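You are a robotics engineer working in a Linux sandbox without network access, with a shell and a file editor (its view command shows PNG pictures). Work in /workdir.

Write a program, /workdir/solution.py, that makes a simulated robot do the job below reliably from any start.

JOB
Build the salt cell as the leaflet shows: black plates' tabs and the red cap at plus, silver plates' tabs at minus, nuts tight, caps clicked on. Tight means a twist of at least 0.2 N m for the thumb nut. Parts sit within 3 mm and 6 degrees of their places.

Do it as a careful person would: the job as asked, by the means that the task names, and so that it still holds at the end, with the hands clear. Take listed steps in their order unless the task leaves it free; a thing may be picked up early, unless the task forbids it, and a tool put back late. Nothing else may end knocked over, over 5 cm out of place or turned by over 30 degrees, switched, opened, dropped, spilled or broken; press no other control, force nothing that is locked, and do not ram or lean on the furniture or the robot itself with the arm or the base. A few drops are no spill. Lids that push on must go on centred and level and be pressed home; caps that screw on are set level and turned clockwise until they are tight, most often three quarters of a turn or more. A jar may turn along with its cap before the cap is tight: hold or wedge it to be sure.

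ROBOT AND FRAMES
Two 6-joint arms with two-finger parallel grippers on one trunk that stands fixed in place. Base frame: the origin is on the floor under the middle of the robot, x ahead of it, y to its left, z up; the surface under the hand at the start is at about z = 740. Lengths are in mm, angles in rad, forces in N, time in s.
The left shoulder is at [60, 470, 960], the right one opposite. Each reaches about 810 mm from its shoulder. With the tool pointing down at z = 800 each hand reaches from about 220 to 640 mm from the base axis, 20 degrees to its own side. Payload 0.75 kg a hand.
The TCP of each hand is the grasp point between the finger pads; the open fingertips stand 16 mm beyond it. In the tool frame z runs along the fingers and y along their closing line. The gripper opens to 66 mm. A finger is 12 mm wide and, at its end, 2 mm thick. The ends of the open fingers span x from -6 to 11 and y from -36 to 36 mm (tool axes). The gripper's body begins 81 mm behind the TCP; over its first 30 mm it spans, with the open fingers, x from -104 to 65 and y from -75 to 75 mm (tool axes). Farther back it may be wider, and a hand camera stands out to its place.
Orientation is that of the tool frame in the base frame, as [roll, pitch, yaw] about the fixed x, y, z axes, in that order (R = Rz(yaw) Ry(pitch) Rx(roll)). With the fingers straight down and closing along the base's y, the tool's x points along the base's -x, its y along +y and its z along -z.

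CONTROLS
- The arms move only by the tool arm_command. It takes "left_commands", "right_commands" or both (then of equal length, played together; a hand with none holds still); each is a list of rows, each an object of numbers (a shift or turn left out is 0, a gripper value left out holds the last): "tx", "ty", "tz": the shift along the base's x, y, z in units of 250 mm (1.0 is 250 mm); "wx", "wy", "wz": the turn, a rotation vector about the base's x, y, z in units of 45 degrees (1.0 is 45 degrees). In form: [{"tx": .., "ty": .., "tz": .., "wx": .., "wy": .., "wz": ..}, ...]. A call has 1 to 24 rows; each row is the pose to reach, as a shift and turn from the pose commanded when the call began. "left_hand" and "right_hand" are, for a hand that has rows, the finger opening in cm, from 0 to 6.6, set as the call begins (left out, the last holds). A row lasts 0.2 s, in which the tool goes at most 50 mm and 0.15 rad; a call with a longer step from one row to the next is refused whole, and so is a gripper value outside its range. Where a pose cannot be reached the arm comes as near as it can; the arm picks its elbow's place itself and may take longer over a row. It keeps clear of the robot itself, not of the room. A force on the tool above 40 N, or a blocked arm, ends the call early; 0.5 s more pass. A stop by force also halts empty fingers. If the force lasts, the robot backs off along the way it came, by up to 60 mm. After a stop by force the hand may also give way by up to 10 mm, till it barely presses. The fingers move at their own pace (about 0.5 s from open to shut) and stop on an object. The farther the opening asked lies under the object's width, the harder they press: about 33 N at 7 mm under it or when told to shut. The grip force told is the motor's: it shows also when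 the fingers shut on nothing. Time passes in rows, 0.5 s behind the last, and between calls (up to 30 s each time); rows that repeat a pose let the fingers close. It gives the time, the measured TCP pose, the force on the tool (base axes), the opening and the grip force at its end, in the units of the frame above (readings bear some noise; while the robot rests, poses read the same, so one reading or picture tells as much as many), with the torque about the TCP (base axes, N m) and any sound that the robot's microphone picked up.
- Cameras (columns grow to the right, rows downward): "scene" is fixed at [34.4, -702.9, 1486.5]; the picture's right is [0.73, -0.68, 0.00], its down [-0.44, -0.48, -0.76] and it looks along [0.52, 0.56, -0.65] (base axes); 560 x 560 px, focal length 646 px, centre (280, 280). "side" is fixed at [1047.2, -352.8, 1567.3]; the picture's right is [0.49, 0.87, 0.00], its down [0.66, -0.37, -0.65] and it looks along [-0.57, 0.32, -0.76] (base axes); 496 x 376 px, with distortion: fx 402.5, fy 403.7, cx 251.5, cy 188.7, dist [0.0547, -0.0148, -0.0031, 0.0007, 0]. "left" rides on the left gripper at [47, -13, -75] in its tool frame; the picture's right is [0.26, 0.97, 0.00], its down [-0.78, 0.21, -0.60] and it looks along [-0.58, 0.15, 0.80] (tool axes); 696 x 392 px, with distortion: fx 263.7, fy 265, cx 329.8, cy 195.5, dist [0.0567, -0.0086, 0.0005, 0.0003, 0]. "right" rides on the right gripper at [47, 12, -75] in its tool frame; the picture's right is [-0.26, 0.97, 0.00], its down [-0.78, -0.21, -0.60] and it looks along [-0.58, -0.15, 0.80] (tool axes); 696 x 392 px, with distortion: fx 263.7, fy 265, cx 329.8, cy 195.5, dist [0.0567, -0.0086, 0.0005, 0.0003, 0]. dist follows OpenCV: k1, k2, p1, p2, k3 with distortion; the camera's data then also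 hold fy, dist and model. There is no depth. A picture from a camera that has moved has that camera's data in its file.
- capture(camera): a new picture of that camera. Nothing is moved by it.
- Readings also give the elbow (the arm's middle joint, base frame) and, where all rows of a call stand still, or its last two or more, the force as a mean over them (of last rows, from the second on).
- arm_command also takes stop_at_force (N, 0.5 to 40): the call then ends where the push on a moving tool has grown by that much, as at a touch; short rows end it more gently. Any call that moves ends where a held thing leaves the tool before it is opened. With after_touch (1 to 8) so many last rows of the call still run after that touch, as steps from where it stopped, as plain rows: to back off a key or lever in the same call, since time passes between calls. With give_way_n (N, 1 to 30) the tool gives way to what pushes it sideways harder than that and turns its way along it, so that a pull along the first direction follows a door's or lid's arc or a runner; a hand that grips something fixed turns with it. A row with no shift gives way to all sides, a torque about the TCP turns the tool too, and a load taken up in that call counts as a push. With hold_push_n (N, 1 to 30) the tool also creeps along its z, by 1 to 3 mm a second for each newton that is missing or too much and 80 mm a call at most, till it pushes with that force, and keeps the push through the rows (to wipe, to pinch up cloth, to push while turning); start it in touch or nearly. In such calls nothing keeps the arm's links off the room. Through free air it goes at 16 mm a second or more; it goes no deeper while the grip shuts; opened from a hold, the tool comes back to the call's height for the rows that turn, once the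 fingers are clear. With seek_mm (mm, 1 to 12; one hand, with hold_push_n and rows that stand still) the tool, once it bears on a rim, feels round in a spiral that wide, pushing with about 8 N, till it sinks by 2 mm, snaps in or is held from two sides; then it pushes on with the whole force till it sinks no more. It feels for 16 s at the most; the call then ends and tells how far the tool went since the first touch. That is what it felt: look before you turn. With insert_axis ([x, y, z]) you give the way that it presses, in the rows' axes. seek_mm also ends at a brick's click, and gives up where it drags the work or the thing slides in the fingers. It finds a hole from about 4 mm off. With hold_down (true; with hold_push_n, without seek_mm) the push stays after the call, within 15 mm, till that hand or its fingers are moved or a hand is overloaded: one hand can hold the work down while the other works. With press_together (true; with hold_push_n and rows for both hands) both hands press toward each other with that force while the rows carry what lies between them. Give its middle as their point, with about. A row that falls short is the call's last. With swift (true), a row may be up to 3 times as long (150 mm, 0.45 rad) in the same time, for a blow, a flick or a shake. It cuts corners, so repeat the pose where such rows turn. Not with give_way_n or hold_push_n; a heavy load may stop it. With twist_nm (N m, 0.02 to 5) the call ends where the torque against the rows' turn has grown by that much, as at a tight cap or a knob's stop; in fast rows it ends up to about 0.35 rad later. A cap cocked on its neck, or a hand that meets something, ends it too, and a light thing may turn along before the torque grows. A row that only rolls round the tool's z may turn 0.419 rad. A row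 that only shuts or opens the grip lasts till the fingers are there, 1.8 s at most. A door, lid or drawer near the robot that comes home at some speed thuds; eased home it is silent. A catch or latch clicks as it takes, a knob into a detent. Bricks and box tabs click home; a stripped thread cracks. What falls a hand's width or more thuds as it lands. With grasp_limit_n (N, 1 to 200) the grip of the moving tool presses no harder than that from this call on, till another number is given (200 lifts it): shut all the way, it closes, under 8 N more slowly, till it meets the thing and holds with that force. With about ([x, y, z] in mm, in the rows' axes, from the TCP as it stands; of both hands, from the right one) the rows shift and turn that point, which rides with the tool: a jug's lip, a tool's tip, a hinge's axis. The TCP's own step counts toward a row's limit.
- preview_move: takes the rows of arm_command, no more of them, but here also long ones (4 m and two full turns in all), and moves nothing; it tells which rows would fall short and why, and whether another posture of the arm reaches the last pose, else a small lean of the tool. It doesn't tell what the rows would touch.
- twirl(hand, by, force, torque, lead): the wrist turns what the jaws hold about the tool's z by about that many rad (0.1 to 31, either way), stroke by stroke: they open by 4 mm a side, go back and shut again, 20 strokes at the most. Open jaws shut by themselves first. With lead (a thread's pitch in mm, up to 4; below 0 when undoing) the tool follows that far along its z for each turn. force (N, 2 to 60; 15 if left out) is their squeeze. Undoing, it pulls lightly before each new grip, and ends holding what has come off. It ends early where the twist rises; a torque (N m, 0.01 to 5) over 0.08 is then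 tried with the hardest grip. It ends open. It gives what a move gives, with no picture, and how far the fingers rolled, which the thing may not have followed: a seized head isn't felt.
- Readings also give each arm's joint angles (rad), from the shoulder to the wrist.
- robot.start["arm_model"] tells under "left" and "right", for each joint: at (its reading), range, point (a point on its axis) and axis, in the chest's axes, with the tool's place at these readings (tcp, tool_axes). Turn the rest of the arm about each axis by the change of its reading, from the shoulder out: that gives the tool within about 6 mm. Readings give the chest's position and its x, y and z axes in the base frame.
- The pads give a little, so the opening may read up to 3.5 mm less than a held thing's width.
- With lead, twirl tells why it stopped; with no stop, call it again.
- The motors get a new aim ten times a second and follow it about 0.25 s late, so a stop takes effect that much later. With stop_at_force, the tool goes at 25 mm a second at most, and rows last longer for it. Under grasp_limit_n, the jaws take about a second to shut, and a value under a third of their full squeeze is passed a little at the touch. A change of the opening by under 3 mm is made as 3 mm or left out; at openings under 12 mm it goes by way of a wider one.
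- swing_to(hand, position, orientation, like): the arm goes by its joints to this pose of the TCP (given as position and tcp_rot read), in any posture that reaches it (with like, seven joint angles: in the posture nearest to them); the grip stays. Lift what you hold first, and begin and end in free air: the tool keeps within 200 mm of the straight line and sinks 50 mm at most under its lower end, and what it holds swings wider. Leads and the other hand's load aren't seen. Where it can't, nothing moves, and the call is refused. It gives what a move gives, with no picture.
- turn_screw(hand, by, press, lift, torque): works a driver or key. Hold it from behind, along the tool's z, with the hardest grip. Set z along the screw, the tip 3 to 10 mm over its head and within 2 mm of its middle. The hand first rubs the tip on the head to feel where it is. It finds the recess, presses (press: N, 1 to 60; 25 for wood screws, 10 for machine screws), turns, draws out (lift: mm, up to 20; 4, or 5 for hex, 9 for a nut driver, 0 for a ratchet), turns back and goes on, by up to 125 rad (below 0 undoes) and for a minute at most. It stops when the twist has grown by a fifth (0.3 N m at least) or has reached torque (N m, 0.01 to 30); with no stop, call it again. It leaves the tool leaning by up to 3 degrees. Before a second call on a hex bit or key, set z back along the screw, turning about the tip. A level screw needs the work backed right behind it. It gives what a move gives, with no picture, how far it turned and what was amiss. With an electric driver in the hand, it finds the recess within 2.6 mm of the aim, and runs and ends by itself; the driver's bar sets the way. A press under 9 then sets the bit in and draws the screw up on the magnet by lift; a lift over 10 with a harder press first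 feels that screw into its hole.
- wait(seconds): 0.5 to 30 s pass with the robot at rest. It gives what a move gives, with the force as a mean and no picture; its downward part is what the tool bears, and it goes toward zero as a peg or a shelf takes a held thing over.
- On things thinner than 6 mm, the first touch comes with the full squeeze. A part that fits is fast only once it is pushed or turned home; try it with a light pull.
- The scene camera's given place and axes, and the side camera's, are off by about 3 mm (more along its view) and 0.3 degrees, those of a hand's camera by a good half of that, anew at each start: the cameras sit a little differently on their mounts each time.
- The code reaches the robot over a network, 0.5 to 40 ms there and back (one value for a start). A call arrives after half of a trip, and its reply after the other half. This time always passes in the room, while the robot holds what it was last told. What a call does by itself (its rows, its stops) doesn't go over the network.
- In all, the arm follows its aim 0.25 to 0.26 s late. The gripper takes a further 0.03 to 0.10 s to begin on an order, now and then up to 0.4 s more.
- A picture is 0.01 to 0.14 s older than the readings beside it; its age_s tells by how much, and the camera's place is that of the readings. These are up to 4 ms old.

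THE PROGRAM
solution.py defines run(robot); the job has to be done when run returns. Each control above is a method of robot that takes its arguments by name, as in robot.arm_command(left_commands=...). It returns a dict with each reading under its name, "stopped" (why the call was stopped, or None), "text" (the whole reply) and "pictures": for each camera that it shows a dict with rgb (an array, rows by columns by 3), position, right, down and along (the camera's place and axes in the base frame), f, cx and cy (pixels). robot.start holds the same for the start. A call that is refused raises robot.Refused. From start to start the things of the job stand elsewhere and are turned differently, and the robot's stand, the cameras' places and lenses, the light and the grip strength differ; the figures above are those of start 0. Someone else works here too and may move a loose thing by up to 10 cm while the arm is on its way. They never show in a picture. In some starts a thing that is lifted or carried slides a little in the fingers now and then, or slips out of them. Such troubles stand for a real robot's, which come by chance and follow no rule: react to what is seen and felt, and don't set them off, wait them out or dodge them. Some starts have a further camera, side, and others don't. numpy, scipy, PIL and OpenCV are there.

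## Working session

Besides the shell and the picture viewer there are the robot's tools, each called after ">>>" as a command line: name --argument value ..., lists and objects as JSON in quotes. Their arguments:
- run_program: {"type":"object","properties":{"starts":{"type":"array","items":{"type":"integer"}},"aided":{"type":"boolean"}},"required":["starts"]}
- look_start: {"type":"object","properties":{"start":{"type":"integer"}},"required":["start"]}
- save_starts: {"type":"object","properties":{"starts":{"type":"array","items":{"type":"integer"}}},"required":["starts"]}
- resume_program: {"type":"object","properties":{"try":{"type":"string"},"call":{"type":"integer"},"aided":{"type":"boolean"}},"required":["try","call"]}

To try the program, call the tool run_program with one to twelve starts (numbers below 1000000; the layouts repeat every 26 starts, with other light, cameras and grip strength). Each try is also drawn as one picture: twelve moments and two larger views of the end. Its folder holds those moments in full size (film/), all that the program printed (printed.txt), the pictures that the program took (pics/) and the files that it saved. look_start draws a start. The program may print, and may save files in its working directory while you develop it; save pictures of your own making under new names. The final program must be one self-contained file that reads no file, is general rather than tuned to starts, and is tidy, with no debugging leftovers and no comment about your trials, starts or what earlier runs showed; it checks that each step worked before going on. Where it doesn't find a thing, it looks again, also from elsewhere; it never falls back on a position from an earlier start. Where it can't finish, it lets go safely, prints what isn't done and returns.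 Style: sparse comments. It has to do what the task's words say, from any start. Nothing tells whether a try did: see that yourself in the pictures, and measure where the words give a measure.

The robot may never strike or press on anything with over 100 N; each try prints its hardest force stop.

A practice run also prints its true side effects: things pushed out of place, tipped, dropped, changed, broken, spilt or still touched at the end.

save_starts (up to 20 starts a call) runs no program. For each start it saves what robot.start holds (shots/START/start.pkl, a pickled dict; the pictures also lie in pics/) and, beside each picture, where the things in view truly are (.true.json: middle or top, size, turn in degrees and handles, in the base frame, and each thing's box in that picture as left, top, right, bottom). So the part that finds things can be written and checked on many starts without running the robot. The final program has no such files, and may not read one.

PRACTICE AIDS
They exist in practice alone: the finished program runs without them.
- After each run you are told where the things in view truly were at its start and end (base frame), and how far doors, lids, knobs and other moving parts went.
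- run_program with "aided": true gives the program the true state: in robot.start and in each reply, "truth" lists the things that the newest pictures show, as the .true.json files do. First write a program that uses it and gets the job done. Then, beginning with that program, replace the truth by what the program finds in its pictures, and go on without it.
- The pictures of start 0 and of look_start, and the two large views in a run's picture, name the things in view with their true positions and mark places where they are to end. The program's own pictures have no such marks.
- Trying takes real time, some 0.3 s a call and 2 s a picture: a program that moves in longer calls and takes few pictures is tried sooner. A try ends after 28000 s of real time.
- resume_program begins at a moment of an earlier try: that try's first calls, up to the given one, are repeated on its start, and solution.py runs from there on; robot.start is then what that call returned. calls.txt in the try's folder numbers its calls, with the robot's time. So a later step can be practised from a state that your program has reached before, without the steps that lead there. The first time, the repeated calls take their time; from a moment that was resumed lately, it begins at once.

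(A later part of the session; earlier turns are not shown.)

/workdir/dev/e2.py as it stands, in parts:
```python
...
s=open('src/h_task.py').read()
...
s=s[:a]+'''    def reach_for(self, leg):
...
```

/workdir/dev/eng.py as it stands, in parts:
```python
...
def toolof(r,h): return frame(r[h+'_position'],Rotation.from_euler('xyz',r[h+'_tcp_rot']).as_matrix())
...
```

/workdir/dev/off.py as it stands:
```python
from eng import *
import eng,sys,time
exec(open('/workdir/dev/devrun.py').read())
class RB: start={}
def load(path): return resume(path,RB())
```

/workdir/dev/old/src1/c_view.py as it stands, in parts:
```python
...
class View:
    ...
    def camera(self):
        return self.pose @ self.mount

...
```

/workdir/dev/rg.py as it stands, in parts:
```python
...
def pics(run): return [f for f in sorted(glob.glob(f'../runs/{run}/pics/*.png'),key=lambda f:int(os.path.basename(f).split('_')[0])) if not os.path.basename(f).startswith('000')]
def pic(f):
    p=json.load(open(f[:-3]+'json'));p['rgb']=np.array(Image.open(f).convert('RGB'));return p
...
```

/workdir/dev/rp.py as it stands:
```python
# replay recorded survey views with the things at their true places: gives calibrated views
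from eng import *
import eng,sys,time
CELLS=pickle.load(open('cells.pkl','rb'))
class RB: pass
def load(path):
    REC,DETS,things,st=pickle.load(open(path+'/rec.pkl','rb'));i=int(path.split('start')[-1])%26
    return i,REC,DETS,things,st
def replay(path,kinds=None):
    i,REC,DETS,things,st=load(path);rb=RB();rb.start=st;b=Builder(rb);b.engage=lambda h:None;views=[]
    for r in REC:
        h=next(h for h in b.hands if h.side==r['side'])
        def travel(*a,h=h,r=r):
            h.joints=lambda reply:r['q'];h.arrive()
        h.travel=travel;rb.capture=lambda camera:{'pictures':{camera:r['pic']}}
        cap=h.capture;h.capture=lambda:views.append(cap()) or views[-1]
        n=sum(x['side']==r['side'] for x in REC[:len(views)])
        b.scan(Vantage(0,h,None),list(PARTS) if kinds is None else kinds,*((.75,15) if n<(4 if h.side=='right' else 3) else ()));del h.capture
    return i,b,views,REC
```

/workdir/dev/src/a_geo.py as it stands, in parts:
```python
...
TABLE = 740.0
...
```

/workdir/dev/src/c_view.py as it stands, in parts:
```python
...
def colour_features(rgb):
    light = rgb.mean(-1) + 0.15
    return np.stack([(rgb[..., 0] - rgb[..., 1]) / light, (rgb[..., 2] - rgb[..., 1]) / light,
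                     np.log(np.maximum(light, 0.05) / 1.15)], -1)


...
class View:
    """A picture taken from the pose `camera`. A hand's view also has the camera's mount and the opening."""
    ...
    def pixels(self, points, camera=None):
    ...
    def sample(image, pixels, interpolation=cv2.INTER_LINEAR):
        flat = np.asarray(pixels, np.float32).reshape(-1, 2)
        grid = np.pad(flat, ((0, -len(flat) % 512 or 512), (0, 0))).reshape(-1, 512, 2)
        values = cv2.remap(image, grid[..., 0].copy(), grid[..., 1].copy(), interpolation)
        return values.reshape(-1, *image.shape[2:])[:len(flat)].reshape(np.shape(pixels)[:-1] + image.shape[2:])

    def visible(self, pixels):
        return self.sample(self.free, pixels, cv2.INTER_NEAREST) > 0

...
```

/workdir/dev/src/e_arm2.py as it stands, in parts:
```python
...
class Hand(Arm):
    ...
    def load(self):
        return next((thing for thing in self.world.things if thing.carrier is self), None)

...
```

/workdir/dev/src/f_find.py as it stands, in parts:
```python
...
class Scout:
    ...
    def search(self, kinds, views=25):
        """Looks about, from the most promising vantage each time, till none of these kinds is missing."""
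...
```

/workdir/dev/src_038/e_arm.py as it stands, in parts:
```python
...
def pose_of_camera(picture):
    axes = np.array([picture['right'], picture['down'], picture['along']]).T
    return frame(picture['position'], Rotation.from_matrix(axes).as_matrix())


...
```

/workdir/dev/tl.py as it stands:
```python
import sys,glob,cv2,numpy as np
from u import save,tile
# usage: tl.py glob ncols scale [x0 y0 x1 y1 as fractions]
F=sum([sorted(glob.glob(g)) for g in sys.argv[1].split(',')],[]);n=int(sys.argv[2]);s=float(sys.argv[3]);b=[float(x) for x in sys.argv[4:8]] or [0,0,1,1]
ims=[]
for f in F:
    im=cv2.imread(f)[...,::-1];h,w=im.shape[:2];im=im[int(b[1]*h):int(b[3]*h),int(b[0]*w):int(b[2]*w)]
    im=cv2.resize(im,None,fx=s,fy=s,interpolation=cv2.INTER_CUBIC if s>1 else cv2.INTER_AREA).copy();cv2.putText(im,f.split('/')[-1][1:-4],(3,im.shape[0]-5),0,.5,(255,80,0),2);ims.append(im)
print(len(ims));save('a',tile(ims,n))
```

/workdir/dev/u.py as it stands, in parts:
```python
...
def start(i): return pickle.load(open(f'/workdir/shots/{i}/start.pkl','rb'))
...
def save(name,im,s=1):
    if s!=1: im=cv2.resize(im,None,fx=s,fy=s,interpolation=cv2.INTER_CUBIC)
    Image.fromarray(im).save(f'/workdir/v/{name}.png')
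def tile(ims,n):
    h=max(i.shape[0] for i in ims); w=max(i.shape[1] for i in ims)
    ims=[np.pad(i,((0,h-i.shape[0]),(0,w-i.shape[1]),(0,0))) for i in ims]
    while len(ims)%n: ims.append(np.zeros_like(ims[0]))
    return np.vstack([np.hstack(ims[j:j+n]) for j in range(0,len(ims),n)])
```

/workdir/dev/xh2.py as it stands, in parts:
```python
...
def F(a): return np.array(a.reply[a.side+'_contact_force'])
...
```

View /workdir/v/a.png

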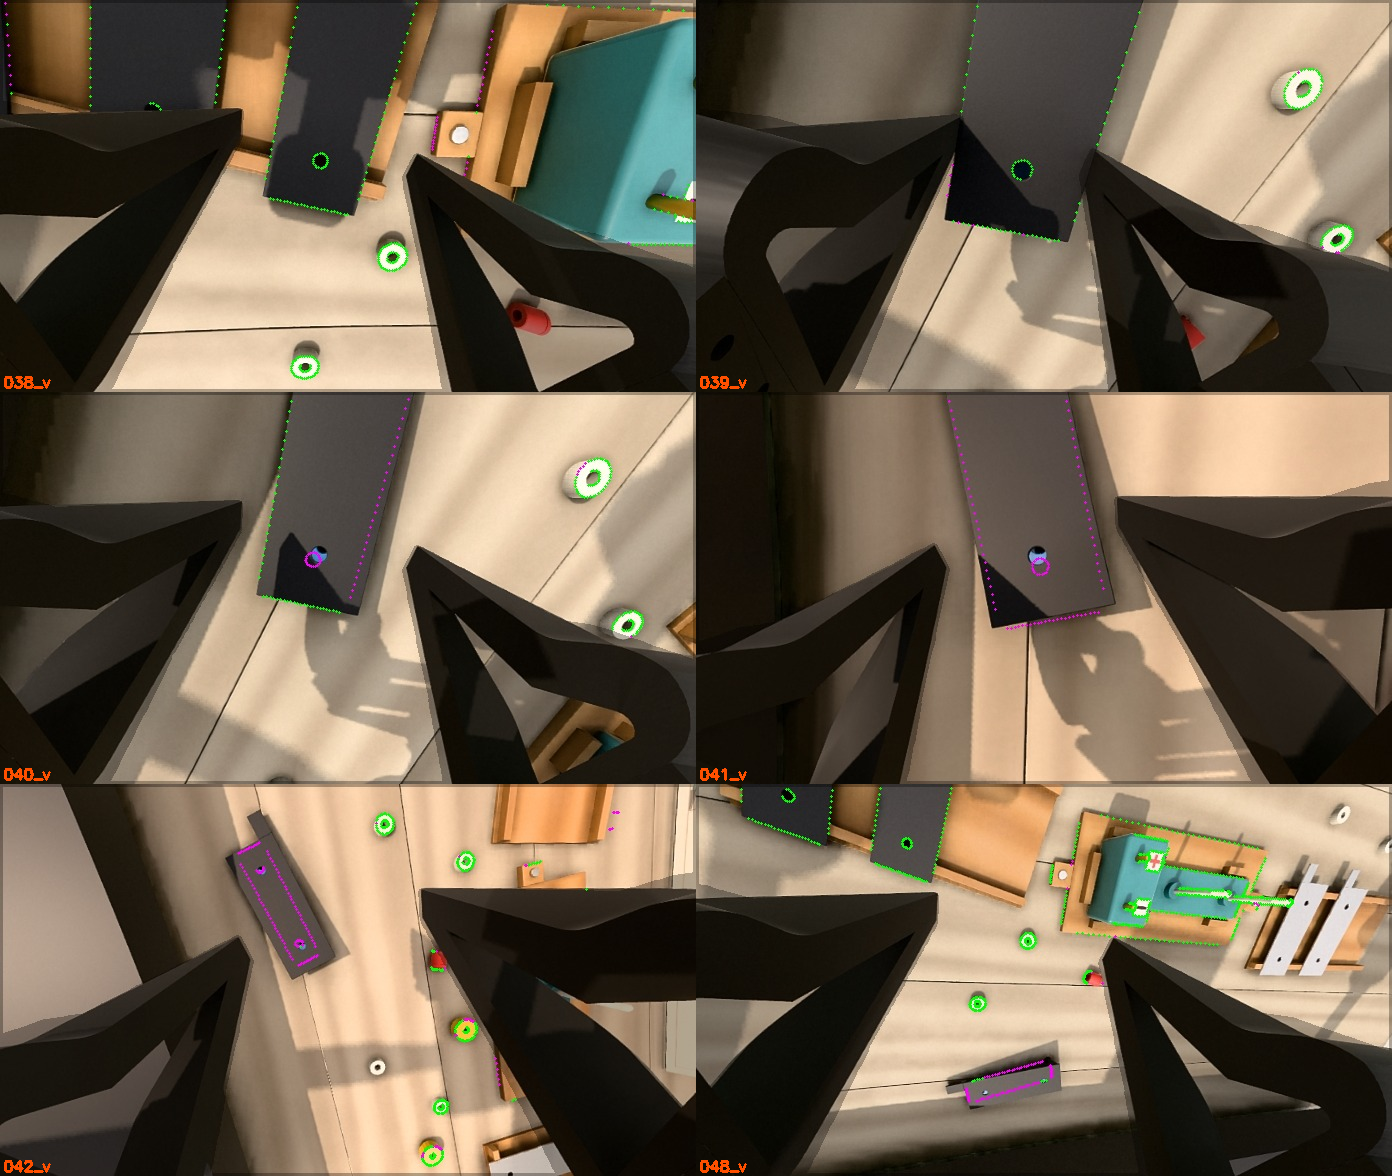

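```bash
cd /workdir/dev; ls ../runs/040_start15/*.pkl; cat t1.py; cat eng.py | head -30; cut -c1-120 ../runs/040_start15/log.txt | head -60 | grep -v det; python tl.py '../runs/040_start15/d00[1-9]_v.jpg' 3 .67
```

```text
../runs/040_start15/cal.pkl
../runs/040_start15/tr110.pkl
../runs/040_start15/tr158.pkl
../runs/040_start15/tr189.pkl
../runs/040_start15/tr277.pkl
../runs/040_start15/tr331.pkl
../runs/040_start15/tr386.pkl
../runs/040_start15/tr444.pkl
../runs/040_start15/tr500.pkl
../runs/040_start15/tr555.pkl
../runs/040_start15/tr615.pkl
../runs/040_start15/tr93.pkl
from rg import *
# offline: re-find the plate on the bar (start 7) and the ring on the jig (start 2)
def near(w,kind,xy): return min((t for t in w.things if t.kind==kind),key=lambda t:norm(t.place[:2]-xy))
def refind(run,pk,kind,ns,drop=None):
    b=load(f'../runs/{run}/{pk}.pkl');w=b.world;P=pics(run)
    t=near(w,kind,drop);w.things.remove(t)
    for n in ns:
        f=P[n-1];p=pic(f);h=[h for h in b.hands if h.side in f][0]
        T=pose_of_camera(p)@inv(h.mount0);h.q=inverse(shifted(T,-h.shoulder));h.pose=h.tool(h.q);w.reset(slice(h.slots.start+18,h.slots.stop),spread(1,.3))
        v=View(p,h.camera.pose,h.camera.seat,66);v.balance(h.white);ok=w.observe(h.camera,v);DETS.clear();N=len(w.things);b.detect(h,v,kind)
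        print(n,ok,[(round(s,2),round(sh,2),T[:3,3].round(1),round(np.arccos(min(T[2,2],1))/DEG,1)) for k,s,sh,T,o in DETS if sh>.5]);del w.things[N:]
_l=load
def load(p):
    b=_l(p);d=os.path.dirname(p)
    for h in b.hands:
        j=pose_of_camera(json.load(open(f'{d}/pics/000_{h.side}.json')));st=start(int(d.split('start')[-1]));h.mount0=inv(toolof(st,h.side))@j
    return b
refind('037_start7','tr126','silver plate',range(41,48),(292,144))
refind('037_start2','tr176','ring',range(56,60),(549,-62))
import os,glob
for f in sorted(glob.glob('/workdir/dev/src/*.py')): exec(compile(open(f).read(),f,'exec'))
import pickle,json
from PIL import Image
np.set_printoptions(precision=2,suppress=True,linewidth=170)
def toolof(r,h): return frame(r[h+'_position'],Rotation.from_euler('xyz',r[h+'_tcp_rot']).as_matrix())
exec(open('/workdir/dev/devlib.py').read())
from u import save,tile,start,truth
  74  186 p32 survey [547.97 -95.92 740.11] ['silver plate', 'ring']
  74  186 p32 PICK right bar [ 523. -444.  754.] -> [270. 100. 740.] cost 2.5 tilt 12 top
  78  197 p33 down -1.1 [-1.39  0.61 -1.12]
  80  200 p33 held 27.0 [-1.21  0.   -1.39  0.   -0.28  0.  ]
  86  210 p35 PICK left black plate [572. 146. 754.] -> [271. 103. 748.] cost 2.1 tilt 20 top
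  91  227 p36 down 0.3 [0.02 0.97 0.27]
  93  230 p36 TROUBLE the black plate slipped out of the fingers
  95  232 p37 PICK left black plate [569. 148. 754.] -> [271. 103. 748.] cost 4.0 tilt 21 top
  99  239 p38 down 5.3 [-0.42 -0.58 -1.34]
 101  242 p38 held 49.4 [ 0.58  0.   -1.01  0.   -0.12  0.  ]
 107  251 p40 PICK right black plate [273.  99. 748.] -> [547. -90. 768.] cost 0.2 tilt 35 top
 110  259 p41 TROUBLE the black plate is not where it was
 137  311 p53 PICK left black plate [588. 228. 754.] -> [271. 106. 748.] cost 3.4 tilt 20 top
 141  319 p54 down 2.4 [-0.67  0.11  0.26]
 143  322 p54 held 49.4 [ 0.46  0.    0.38 -0.    0.    0.  ]
 149  330 p56 PICK right black plate [275. 104. 748.] -> [548. -87. 768.] cost 2.0 tilt 20 top
 155  347 p57 down 3.5 [-0.82 -1.63 -4.22]
 158  351 p57 TROUBLE the black plate was missed
 186  410 p69 PICK right bar [270. 106. 740.] -> [310. 140. 740.] cost 0.3 tilt 30 under
 189  418 p70 TROUBLE the bar is not where it was
 277  609 p107 TROUBLE no bar is to be found
 331  712 p132 TROUBLE no bar is to be found
 386  814 p157 TROUBLE no bar is to be found
 444  936 p182 TROUBLE no bar is to be found
 500 1059 p207 TROUBLE no bar is to be found
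 555 1159 p232 TROUBLE no bar is to be found
 615 1285 p257 TROUBLE no bar is to be found
 671 1398 p282 TROUBLE no bar is to be found
9
```

View /workdir/v/a.png

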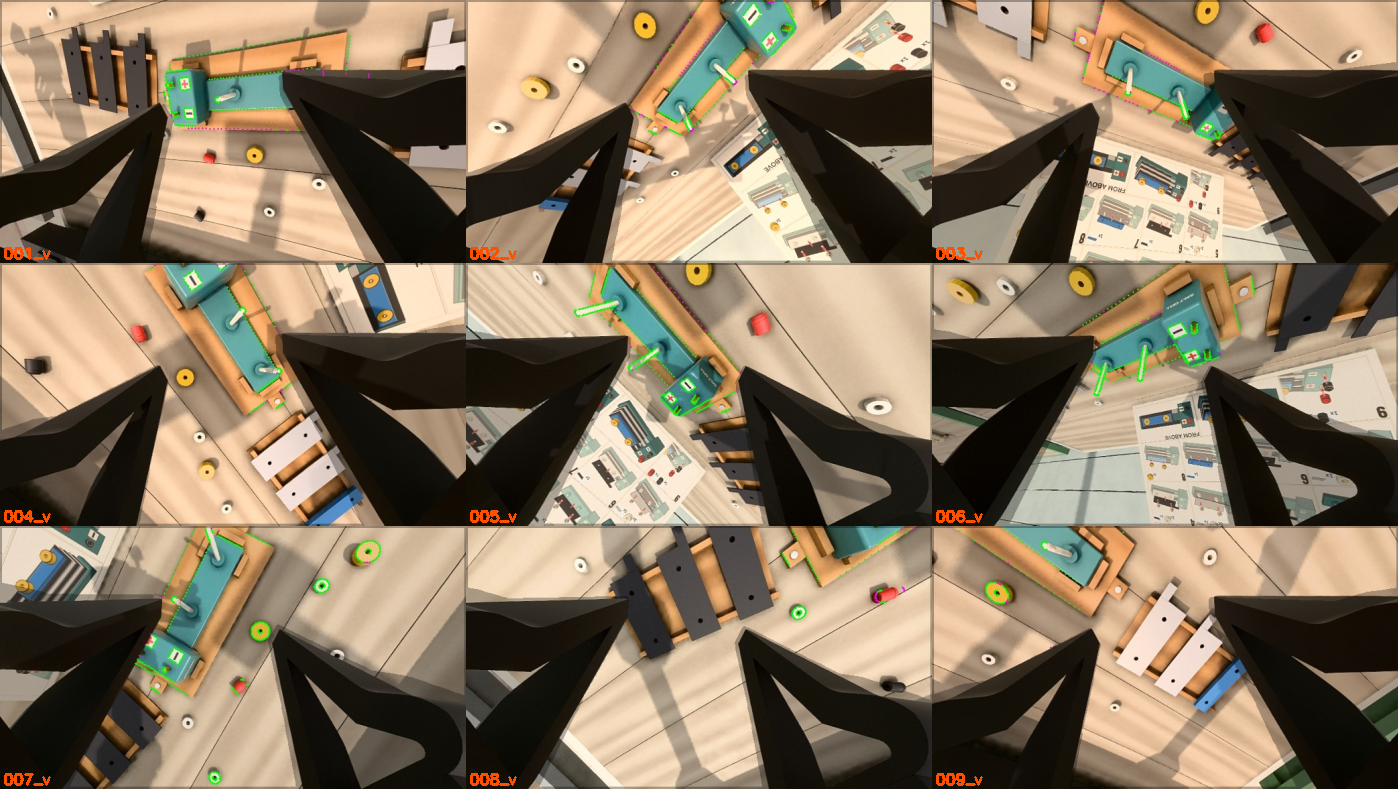

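```bash
cd /workdir/dev; cut -c1-120 ../runs/040_start15/log.txt | awk '$1<=74' | grep -v "det ring\|det nut" | head -50; cat t2.py; grep -h survey ../runs/040_*/log.txt ../runs/038_*/log.txt | cut -c1-100
```

```text
  14   44 p5 det red cap 0.54 1.00 [438.  16. 748.]
  14   44 p5 det black cap 0.41 0.74 [670.  99. 748.]
  14   44 p5 det black cap 0.38 0.73 [690. 179. 748.]
  18   62 p7 det black cap 0.39 0.63 [517. 173. 748.]
  20   69 p8 det black plate 0.63 0.73 [571. 142. 754.]
  20   69 p8 det black plate 0.61 0.99 [588. 220. 754.]
  20   69 p8 det black plate 0.47 0.99 [605. 298. 754.]
  23   77 p9 det bar 0.45 0.79 [ 509. -443.  754.]
  25   80 p10 det bar 0.52 1.00 [ 522. -442.  754.]
  29   90 p12 det black plate 0.46 0.75 [585. 143. 740.]
  38  111 p16 det black cap 0.38 0.93 [637. 109. 748.]
  44  125 p19 det black plate 0.53 0.90 [573. 140. 754.]
  74  186 p32 survey [547.97 -95.92 740.11] ['silver plate', 'ring']
  74  186 p32 PICK right bar [ 523. -444.  754.] -> [270. 100. 740.] cost 2.5 tilt 12 top
from rp import *
for p in sorted(glob.glob('../runs/027*/rec.pkl')):
    p=os.path.dirname(p);t=time.time();DETS.clear();i,b,V,REC=replay(p);T=truth(i)
    err=[]
    for th in b.world.things:
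        c=[tpose(x) for x in T if KIND.get(x['name'])==th.kind]
        if c: err.append(min(norm((x[:3,3]-th.place)) for x in c))
    print(i,len(V),[k for k in PARTS if b.missing(k)],np.round(sorted(err)[-3:],1),[(k,round(float(sh),2),P[:2,3].round()) for k,s,sh,P,o in DETS if k=='ring' and .55<sh<.9],round(time.time()-t))
  33   96 p14 survey [ 545.1  -100.85  740.14] []
  31   89 p13 survey [ 553.78 -209.6   740.16] []
  55  146 p24 survey [ 546.03 -105.25  740.19] []
  29   83 p12 survey [552.3  -99.13 740.07] []
  74  186 p32 survey [547.97 -95.92 740.11] ['silver plate', 'ring']
  62  155 p27 survey [ 555.45 -103.98  740.13] []
  28   76 p12 survey [ 549.55 -105.45  740.07] []
  32   90 p14 survey [550.41 -99.34 740.18] []
  23   67 p10 survey [ 547.64 -197.92  740.2 ] []
  30   85 p13 survey [ 555.31 -144.47  740.11] []
  31   86 p13 survey [554.91 -99.38 740.15] []
  35   93 p15 survey [ 542.11 -100.51  740.06] []
  43  107 p19 survey [598.53 -55.89 740.11] []
  35   90 p15 survey [ 555.73 -154.68  740.12] []
  36   89 p16 survey [596.37 -45.79 740.11] []
  64  148 p28 survey [ 547.06 -103.68  740.06] []
  70  179 p30 survey [ 549.93 -193.46  740.18] []
  26   72 p11 survey [555.72 -99.16 740.2 ] []
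  53  120 p23 survey [ 549.88 -152.46  740.23] []
  28   76 p12 survey [ 546.32 -152.39  740.18] []
  28   82 p12 survey [ 553.03 -103.85  739.98] []
  42  112 p18 survey [598.93 -49.05 740.2 ] []
  31   82 p13 survey [ 550.93 -197.05  740.16] []
  35   98 p14 survey [ 549.95 -102.82  740.15] []
```

```bash
cd /workdir/dev; cat > t6.py <<'E'
from rg import *
import re
def mounts(b,d):
    for h in b.hands:
        st=pickle.load(open(d+'/cal.pkl','rb'))
def feats(run):
    d='../runs/'+run;b=load(d+'/cal.pkl');P=pics(run)
    n=int(re.search(r'p(\d+) survey',open(d+'/log.txt').read())[1])
    out={}
    for h in b.hands:
        print(run,h.side,h.white)
    return b,P[:n]
b,P=feats('040_start15')
for k,pts in ((4,[(440,290),(470,330),(200,120),(330,170),(300,200)]),(9,[(330,150),(400,190),(240,200),(350,60),(200,180)])):
    p=pic(P[k-1]);h=[h for h in b.hands if h.side in P[k-1]][0]
    for x,y in pts:
        c=p['rgb'][y-1:y+2,x-1:x+2].reshape(-1,3).mean(0);print(k,x,y,c,colour_features(c/h.white))
for r in sorted(glob.glob('../runs/04*')+glob.glob('../runs/038*')):
    b=load(r+'/cal.pkl');print(r[8:],*[h.white.round() for h in b.hands])
E
python t6.py
```

```text
040_start15 right [82.   72.21 67.31]
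040_start15 left [225.49 200.4  169.53]
4 440 290 [246.11 221.89 209.22] [-0.02  0.01  1.03]
4 470 330 [227.44 210.44 204.33] [-0.05  0.04  0.98]
4 200 120 [228.   189.   155.33] [ 0.06 -0.11  0.86]
4 330 170 [177.67 120.11  70.78] [ 0.28 -0.34  0.44]
4 300 200 [173.56 148.78 123.56] [ 0.03 -0.1   0.63]
9 330 150 [245.78 221.67 208.56] [-0.02  0.01  1.02]
9 400 190 [242.78 220.89 211.67] [-0.03  0.03  1.02]
9 240 200 [39.22 30.56 19.  ] [ 0.1  -0.26 -0.75]
9 350 60 [220.44 182.   145.89] [ 0.06 -0.14  0.82]
9 200 180 [48.89 38.22 24.56] [ 0.1  -0.25 -0.58]
038_start1 [189. 174. 156.] [186. 166. 150.]
038_start14 [250. 246. 235.] [213. 200. 186.]
038_start19 [207. 190. 165.] [198. 184. 162.]
038_start2 [199. 188. 163.] [248. 228. 195.]
038_start22 [221. 211. 194.] [200. 190. 172.]
038_start25 [217. 206. 188.] [209. 201. 185.]
038_start3 [189. 178. 169.] [184. 177. 171.]
038_start4 [221. 209. 202.] [188. 183. 172.]
038_start5 [253. 234. 197.] [228. 208. 177.]
038_start6 [202. 186. 175.] [184. 179. 173.]
038_start7 [189. 188. 178.] [179. 173. 162.]
038_start8 [160. 164. 155.] [165. 169. 165.]
040_start10 [227. 200. 174.] [190. 179. 161.]
040_start11 [197. 193. 187.] [176. 170. 159.]
040_start12 [201. 195. 175.] [198. 193. 176.]
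040_start13 [198. 187. 163.] [178. 162. 140.]
040_start15 [82. 72. 67.] [225. 200. 170.]
040_start16 [220. 209. 192.] [184. 168. 153.]
040_start17 [239. 230. 203.] [213. 199. 175.]
040_start18 [218. 202. 173.] [199. 184. 158.]
040_start20 [173. 167. 158.] [189. 178. 171.]
040_start21 [149. 165. 155.] [195. 182. 158.]
040_start25 [216. 206. 188.] [209. 201. 184.]
040_start9 [171. 174. 170.] [163. 162. 162.]
```

>>> save_starts --starts '[101,102,103,104,105,106,107,108,109,110,111,112,113,114,115,116,117,118,119,120]'

```text
shots/101: start.pkl, pics/000_scene.true.json, pics/000_right.true.json, pics/000_left.true.json, pics/000_side.true.json
shots/102: start.pkl, pics/000_scene.true.json, pics/000_right.true.json, pics/000_left.true.json, pics/000_side.true.json
shots/103: start.pkl, pics/000_scene.true.json, pics/000_right.true.json, pics/000_left.true.json, pics/000_side.true.json
shots/104: start.pkl, pics/000_scene.true.json, pics/000_right.true.json, pics/000_left.true.json, pics/000_side.true.json
shots/105: start.pkl, pics/000_scene.true.json, pics/000_right.true.json, pics/000_left.true.json, pics/000_side.true.json
shots/106: start.pkl, pics/000_scene.true.json, pics/000_right.true.json, pics/000_left.true.json, pics/000_side.true.json
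shots/107: start.pkl, pics/000_scene.true.json, pics/000_right.true.json, pics/000_left.true.json, pics/000_side.true.json
shots/108: start.pkl, pics/000_scene.true.json, pics/000_right.true.json, pics/000_left.true.json, pics/000_side.true.json
shots/109: start.pkl, pics/000_scene.true.json, pics/000_right.true.json, pics/000_left.true.json, pics/000_side.true.json
shots/110: start.pkl, pics/000_scene.true.json, pics/000_right.true.json, pics/000_left.true.json, pics/000_side.true.json
shots/111: start.pkl, pics/000_scene.true.json, pics/000_right.true.json, pics/000_left.true.json, pics/000_side.true.json
shots/112: start.pkl, pics/000_scene.true.json, pics/000_right.true.json, pics/000_left.true.json, pics/000_side.true.json
shots/113: start.pkl, pics/000_scene.true.json, pics/000_right.true.json, pics/000_left.true.json, pics/000_side.true.json
shots/114: start.pkl, pics/000_scene.true.json, pics/000_right.true.json, pics/000_left.true.json, pics/000_side.true.json
shots/115: start.pkl, pics/000_scene.true.json, pics/000_right.true.json, pics/000_left.true.json, pics/000_side.true.json
shots/116: start.pkl, pics/000_scene.true.json, pics/000_right.true.json, pics/000_left.true.json, pics/000_side.true.json
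shots/117: start.pkl, pics/000_scene.true.json, pics/000_right.true.json, pics/000_left.true.json, pics/000_side.true.json
shots/118: start.pkl, pics/000_scene.true.json, pics/000_right.true.json, pics/000_left.true.json, pics/000_side.true.json
shots/119: start.pkl, pics/000_scene.true.json, pics/000_right.true.json, pics/000_left.true.json, pics/000_side.true.json
shots/120: start.pkl, pics/000_scene.true.json, pics/000_right.true.json, pics/000_left.true.json, pics/000_side.true.json
```

```bash
cd /workdir/dev; cat > t7.py <<'E'
from rg import *
import re
def samples(v):
    x, y = np.meshgrid(np.arange(270, 720, 6.0), np.arange(-600, 450, 6.0))
    px = v.pixels(np.stack([x, y, np.full_like(x, TABLE)], -1).reshape(-1, 3))
    return v.sample(v.rgb, px[v.visible(px)])
def new(seen):
    light=seen.mean(1);seen=seen[light>0.5*np.percentile(light,80)]
    tint=np.log(seen[:,::2]/seen[:,1:2].clip(1)+1e-3);off=norm(tint-np.median(tint,0),axis=1)
    return np.percentile(seen[off<=np.percentile(off,60)],60,axis=0)
if __name__=='__main__':
  for d in sorted(glob.glob('../runs/040*')+glob.glob('../runs/038*')):
    b=load(d+'/cal.pkl');n=int(re.search(r'p(\d+) survey',open(d+'/log.txt').read())[1]);P=pics(d[8:])[:n]
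    for h in b.hands:
        W=[]
        for f in [f for f in P if h.side in f][:8]:
            p=pic(f);v=View(p,pose_of_camera(p),h.camera.seat,66);W.append(new(samples(v)))
        W=np.array(W);m=np.median(W,0);F=colour_features(W/m)
        print(d[12:].ljust(8),h.side[0],len(W),h.white.round(),m.round(),'old',colour_features(h.white/m),'first',F[0],'max',abs(F).max(0))
E
python t7.py
```

```text
start1   r 8 [189. 174. 156.] [193. 176. 158.] old [-0.01  0.   -0.01] first [-0. -0. -0.] max [0.01 0.   0.1 ]
start1   l 7 [186. 166. 150.] [198. 178. 161.] old [ 0.01 -0.   -0.06] first [ 0.01 -0.01 -0.07] max [0.01 0.01 0.07]
start14  r 8 [250. 246. 235.] [222. 218. 209.] old [-0.   0.   0.1] first [ 0.  -0.   0.1] max [0.  0.  0.1]
start14  l 7 [213. 200. 186.] [227. 214. 199.] old [ 0.   -0.   -0.06] first [-0.   -0.   -0.04] max [0.   0.   0.05]
start19  r 8 [207. 190. 165.] [216. 198. 171.] old [-0.01  0.   -0.04] first [-0.    0.   -0.02] max [0.   0.01 0.06]
start19  l 5 [198. 184. 162.] [198. 184. 162.] old [-0. -0.  0.] first [0. 0. 0.] max [0.01 0.   0.07]
start2   r 8 [199. 188. 163.] [198. 185. 160.] old [-0.01  0.    0.01] first [ 0.   -0.    0.01] max [0.01 0.01 0.06]
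start2   l 8 [248. 228. 195.] [243. 224. 192.] old [ 0.   -0.    0.02] first [ 0.01 -0.01  0.01] max [0.01 0.01 0.04]
start22  r 8 [221. 211. 194.] [209. 198. 182.] old [-0.01  0.    0.05] first [-0.    0.    0.05] max [0.01 0.   0.05]
start22  l 8 [200. 190. 172.] [200. 190. 172.] old [-0.  0.  0.] first [-0.   -0.    0.02] max [0.  0.  0.1]
start25  r 5 [217. 206. 188.] [202. 191. 174.] old [-0.    0.    0.07] first [-0.   -0.    0.06] max [0.   0.   0.06]
start25  l 6 [209. 201. 185.] [211. 203. 186.] old [ 0.   -0.   -0.01] first [ 0. -0.  0.] max [0.   0.   0.08]
start3   r 8 [189. 178. 169.] [174. 164. 157.] old [ 0.   -0.    0.07] first [ 0.   -0.    0.07] max [0.01 0.   0.07]
start3   l 8 [184. 177. 171.] [185. 179. 173.] old [ 0.   -0.   -0.01] first [ 0.01 -0.   -0.01] max [0.01 0.   0.11]
start4   r 6 [221. 209. 202.] [217. 205. 197.] old [-0.   -0.    0.02] first [ 0.   -0.    0.01] max [0.01 0.   0.06]
start4   l 6 [188. 183. 172.] [206. 200. 188.] old [-0.   -0.   -0.08] first [ 0.   -0.   -0.08] max [0.01 0.   0.08]
start5   r 5 [253. 234. 197.] [248. 225. 189.] old [-0.02  0.01  0.03] first [ 0.   -0.    0.01] max [0.02 0.   0.04]
start5   l 7 [228. 208. 177.] [230. 210. 178.] old [ 0.    0.   -0.01] first [0. 0. 0.] max [0.   0.   0.12]
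start6   r 8 [202. 186. 175.] [203. 186. 173.] old [-0.01  0.    0.  ] first [-0.  0. -0.] max [0.   0.   0.13]
start6   l 8 [184. 179. 173.] [229. 222. 213.] old [-0.    0.   -0.18] first [-0.    0.   -0.16] max [0.   0.   0.16]
start7   r 6 [189. 188. 178.] [185. 185. 176.] old [ 0.   -0.    0.02] first [ 0.   -0.01  0.03] max [0.   0.01 0.04]
start7   l 7 [179. 173. 162.] [189. 182. 171.] old [ 0.   -0.   -0.05] first [ 0.   -0.01 -0.04] max [0.01 0.01 0.12]
start8   r 8 [160. 164. 155.] [160. 164. 155.] old [ 0. -0. -0.] first [ 0. -0.  0.] max [0.01 0.01 0.13]
start8   l 6 [165. 169. 165.] [169. 174. 170.] old [ 0.   -0.   -0.02] first [ 0.01 -0.   -0.03] max [0.01 0.   0.05]
start10  r 7 [227. 200. 174.] [207. 178. 151.] old [-0.02  0.03  0.1 ] first [-0.01  0.    0.06] max [0.01 0.01 0.06]
start10  l 7 [190. 179. 161.] [192. 181. 162.] old [ 0.    0.   -0.01] first [0. 0. 0.] max [0.01 0.   0.1 ]
start11  r 8 [197. 193. 187.] [199. 196. 189.] old [ 0.    0.   -0.01] first [ 0.   -0.   -0.01] max [0.   0.   0.06]
start11  l 5 [176. 170. 159.] [180. 174. 162.] old [-0.    0.   -0.02] first [-0.   -0.   -0.02] max [0.01 0.   0.04]
start12  r 8 [201. 195. 175.] [191. 184. 165.] old [-0.    0.    0.05] first [ 0.   -0.    0.04] max [0.01 0.01 0.08]
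start12  l 8 [198. 193. 176.] [199. 194. 176.] old [ 0.  0. -0.] first [ 0.  0. -0.] max [0.   0.   0.04]
start13  r 6 [198. 187. 163.] [197. 186. 161.] old [-0.    0.    0.01] first [-0. -0.  0.] max [0.01 0.   0.02]
start13  l 6 [178. 162. 140.] [184. 167. 146.] old [ 0.   -0.   -0.03] first [ 0.   -0.   -0.03] max [0.01 0.   0.13]
start15  r 8 [82. 72. 67.] [240. 199. 161.] old [-0.04  0.1  -0.79] first [-0.  0. -0.] max [0.01 0.01 0.05]
start15  l 8 [225. 200. 170.] [223. 197. 167.] old [-0.   -0.    0.01] first [ 0.   -0.01 -0.02] max [0.01 0.01 0.08]
start16  r 8 [220. 209. 192.] [222. 210. 193.] old [-0.    0.   -0.01] first [-0.   -0.   -0.01] max [0.   0.   0.08]
start16  l 8 [184. 168. 153.] [194. 178. 161.] old [ 0.    0.01 -0.05] first [ 0.01 -0.01 -0.05] max [0.01 0.01 0.17]
start17  r 6 [239. 230. 203.] [239. 228. 200.] old [-0.01 -0.    0.01] first [-0.   -0.    0.01] max [0.01 0.01 0.03]
start17  l 6 [213. 199. 175.] [237. 224. 199.] old [ 0.01 -0.01 -0.1 ] first [ 0.01 -0.01 -0.09] max [0.01 0.01 0.09]
start18  r 7 [218. 202. 173.] [210. 195. 167.] old [-0.    0.    0.03] first [ 0.   -0.    0.03] max [0.01 0.   0.07]
start18  l 7 [199. 184. 158.] [209. 195. 166.] old [ 0.    0.01 -0.04] first [ 0.   -0.   -0.04] max [0.   0.   0.06]
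start20  r 5 [173. 167. 158.] [183. 177. 168.] old [ 0.   -0.   -0.05] first [-0.   -0.   -0.05] max [0.   0.   0.05]
start20  l 5 [189. 178. 171.] [193. 182. 174.] old [ 0.    0.01 -0.02] first [ 0. -0. -0.] max [0.   0.   0.03]
start21  r 6 [149. 165. 155.] [156. 173. 163.] old [-0.   -0.   -0.04] first [ 0.    0.   -0.03] max [0.   0.   0.05]
start21  l 7 [195. 182. 158.] [207. 194. 169.] old [ 0.   -0.   -0.05] first [ 0.   -0.01 -0.04] max [0.   0.01 0.06]
start25  r 7 [216. 206. 188.] [201. 190. 174.] old [-0.    0.    0.07] first [ 0.   -0.    0.06] max [0.   0.   0.06]
start25  l 6 [209. 201. 184.] [212. 204. 187.] old [ 0.    0.   -0.01] first [ 0. -0.  0.] max [0.   0.   0.09]
start9   r 8 [171. 174. 170.] [173. 176. 171.] old [-0.    0.   -0.01] first [ 0.   -0.   -0.02] max [0.   0.   0.14]
start9   l 6 [163. 162. 162.] [177. 175. 173.] old [-0.    0.01 -0.07] first [-0.   -0.   -0.06] max [0.01 0.   0.13]
```

```bash
cd /workdir/dev; python - <<'E'
from t7 import *
ims=[]
for i in range(101,121):
    st=pickle.load(open(f'../shots/{i}/start.pkl','rb'));row=[]
    for s in('right','left'):
        p=st['pictures'][s];v=View(p,pose_of_camera(p),inv(toolof(st,s))@pose_of_camera(p),66);S=samples(v);w=new(S)
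        row.append('%s %s sat%.2f'%(s[0],w.round(),(S.max(1)>252).mean()));ims.append(cv2.resize(np.asarray(p['rgb']),(278,157),interpolation=cv2.INTER_AREA))
    print(i,*row)
save('a',tile(ims,6))
E
```

```text
101 r [234. 217. 194.] sat0.02 l [225. 207. 183.] sat0.00
102 r [214. 196. 177.] sat0.01 l [221. 207. 189.] sat0.01
103 r [198. 189. 169.] sat0.00 l [208. 196. 177.] sat0.00
104 r [233. 216. 188.] sat0.03 l [193. 188. 174.] sat0.00
105 r [236. 227. 201.] sat0.01 l [206. 199. 176.] sat0.00
106 r [234. 215. 183.] sat0.01 l [213. 200. 169.] sat0.00
107 r [192. 190. 177.] sat0.00 l [234. 227. 208.] sat0.02
108 r [221. 203. 185.] sat0.01 l [192. 180. 166.] sat0.00
109 r [189. 173. 158.] sat0.01 l [174. 162. 150.] sat0.00
110 r [184. 180. 164.] sat0.00 l [182. 186. 175.] sat0.00
111 r [192. 180. 169.] sat0.01 l [167. 163. 156.] sat0.00
112 r [192. 188. 181.] sat0.00 l [210. 206. 199.] sat0.00
113 r [191. 173. 153.] sat0.00 l [186. 163. 141.] sat0.00
114 r [172. 166. 157.] sat0.00 l [171. 163. 155.] sat0.00
115 r [215. 197. 177.] sat0.00 l [214. 201. 177.] sat0.00
116 r [207. 195. 175.] sat0.00 l [173. 154. 134.] sat0.00
117 r [209. 203. 188.] sat0.01 l [223. 207. 184.] sat0.01
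118 r [189. 175. 151.] sat0.00 l [239. 223. 196.] sat0.10
119 r [199. 195. 169.] sat0.00 l [218. 199. 168.] sat0.00
120 r [188. 173. 162.] sat0.00 l [197. 185. 176.] sat0.00
```

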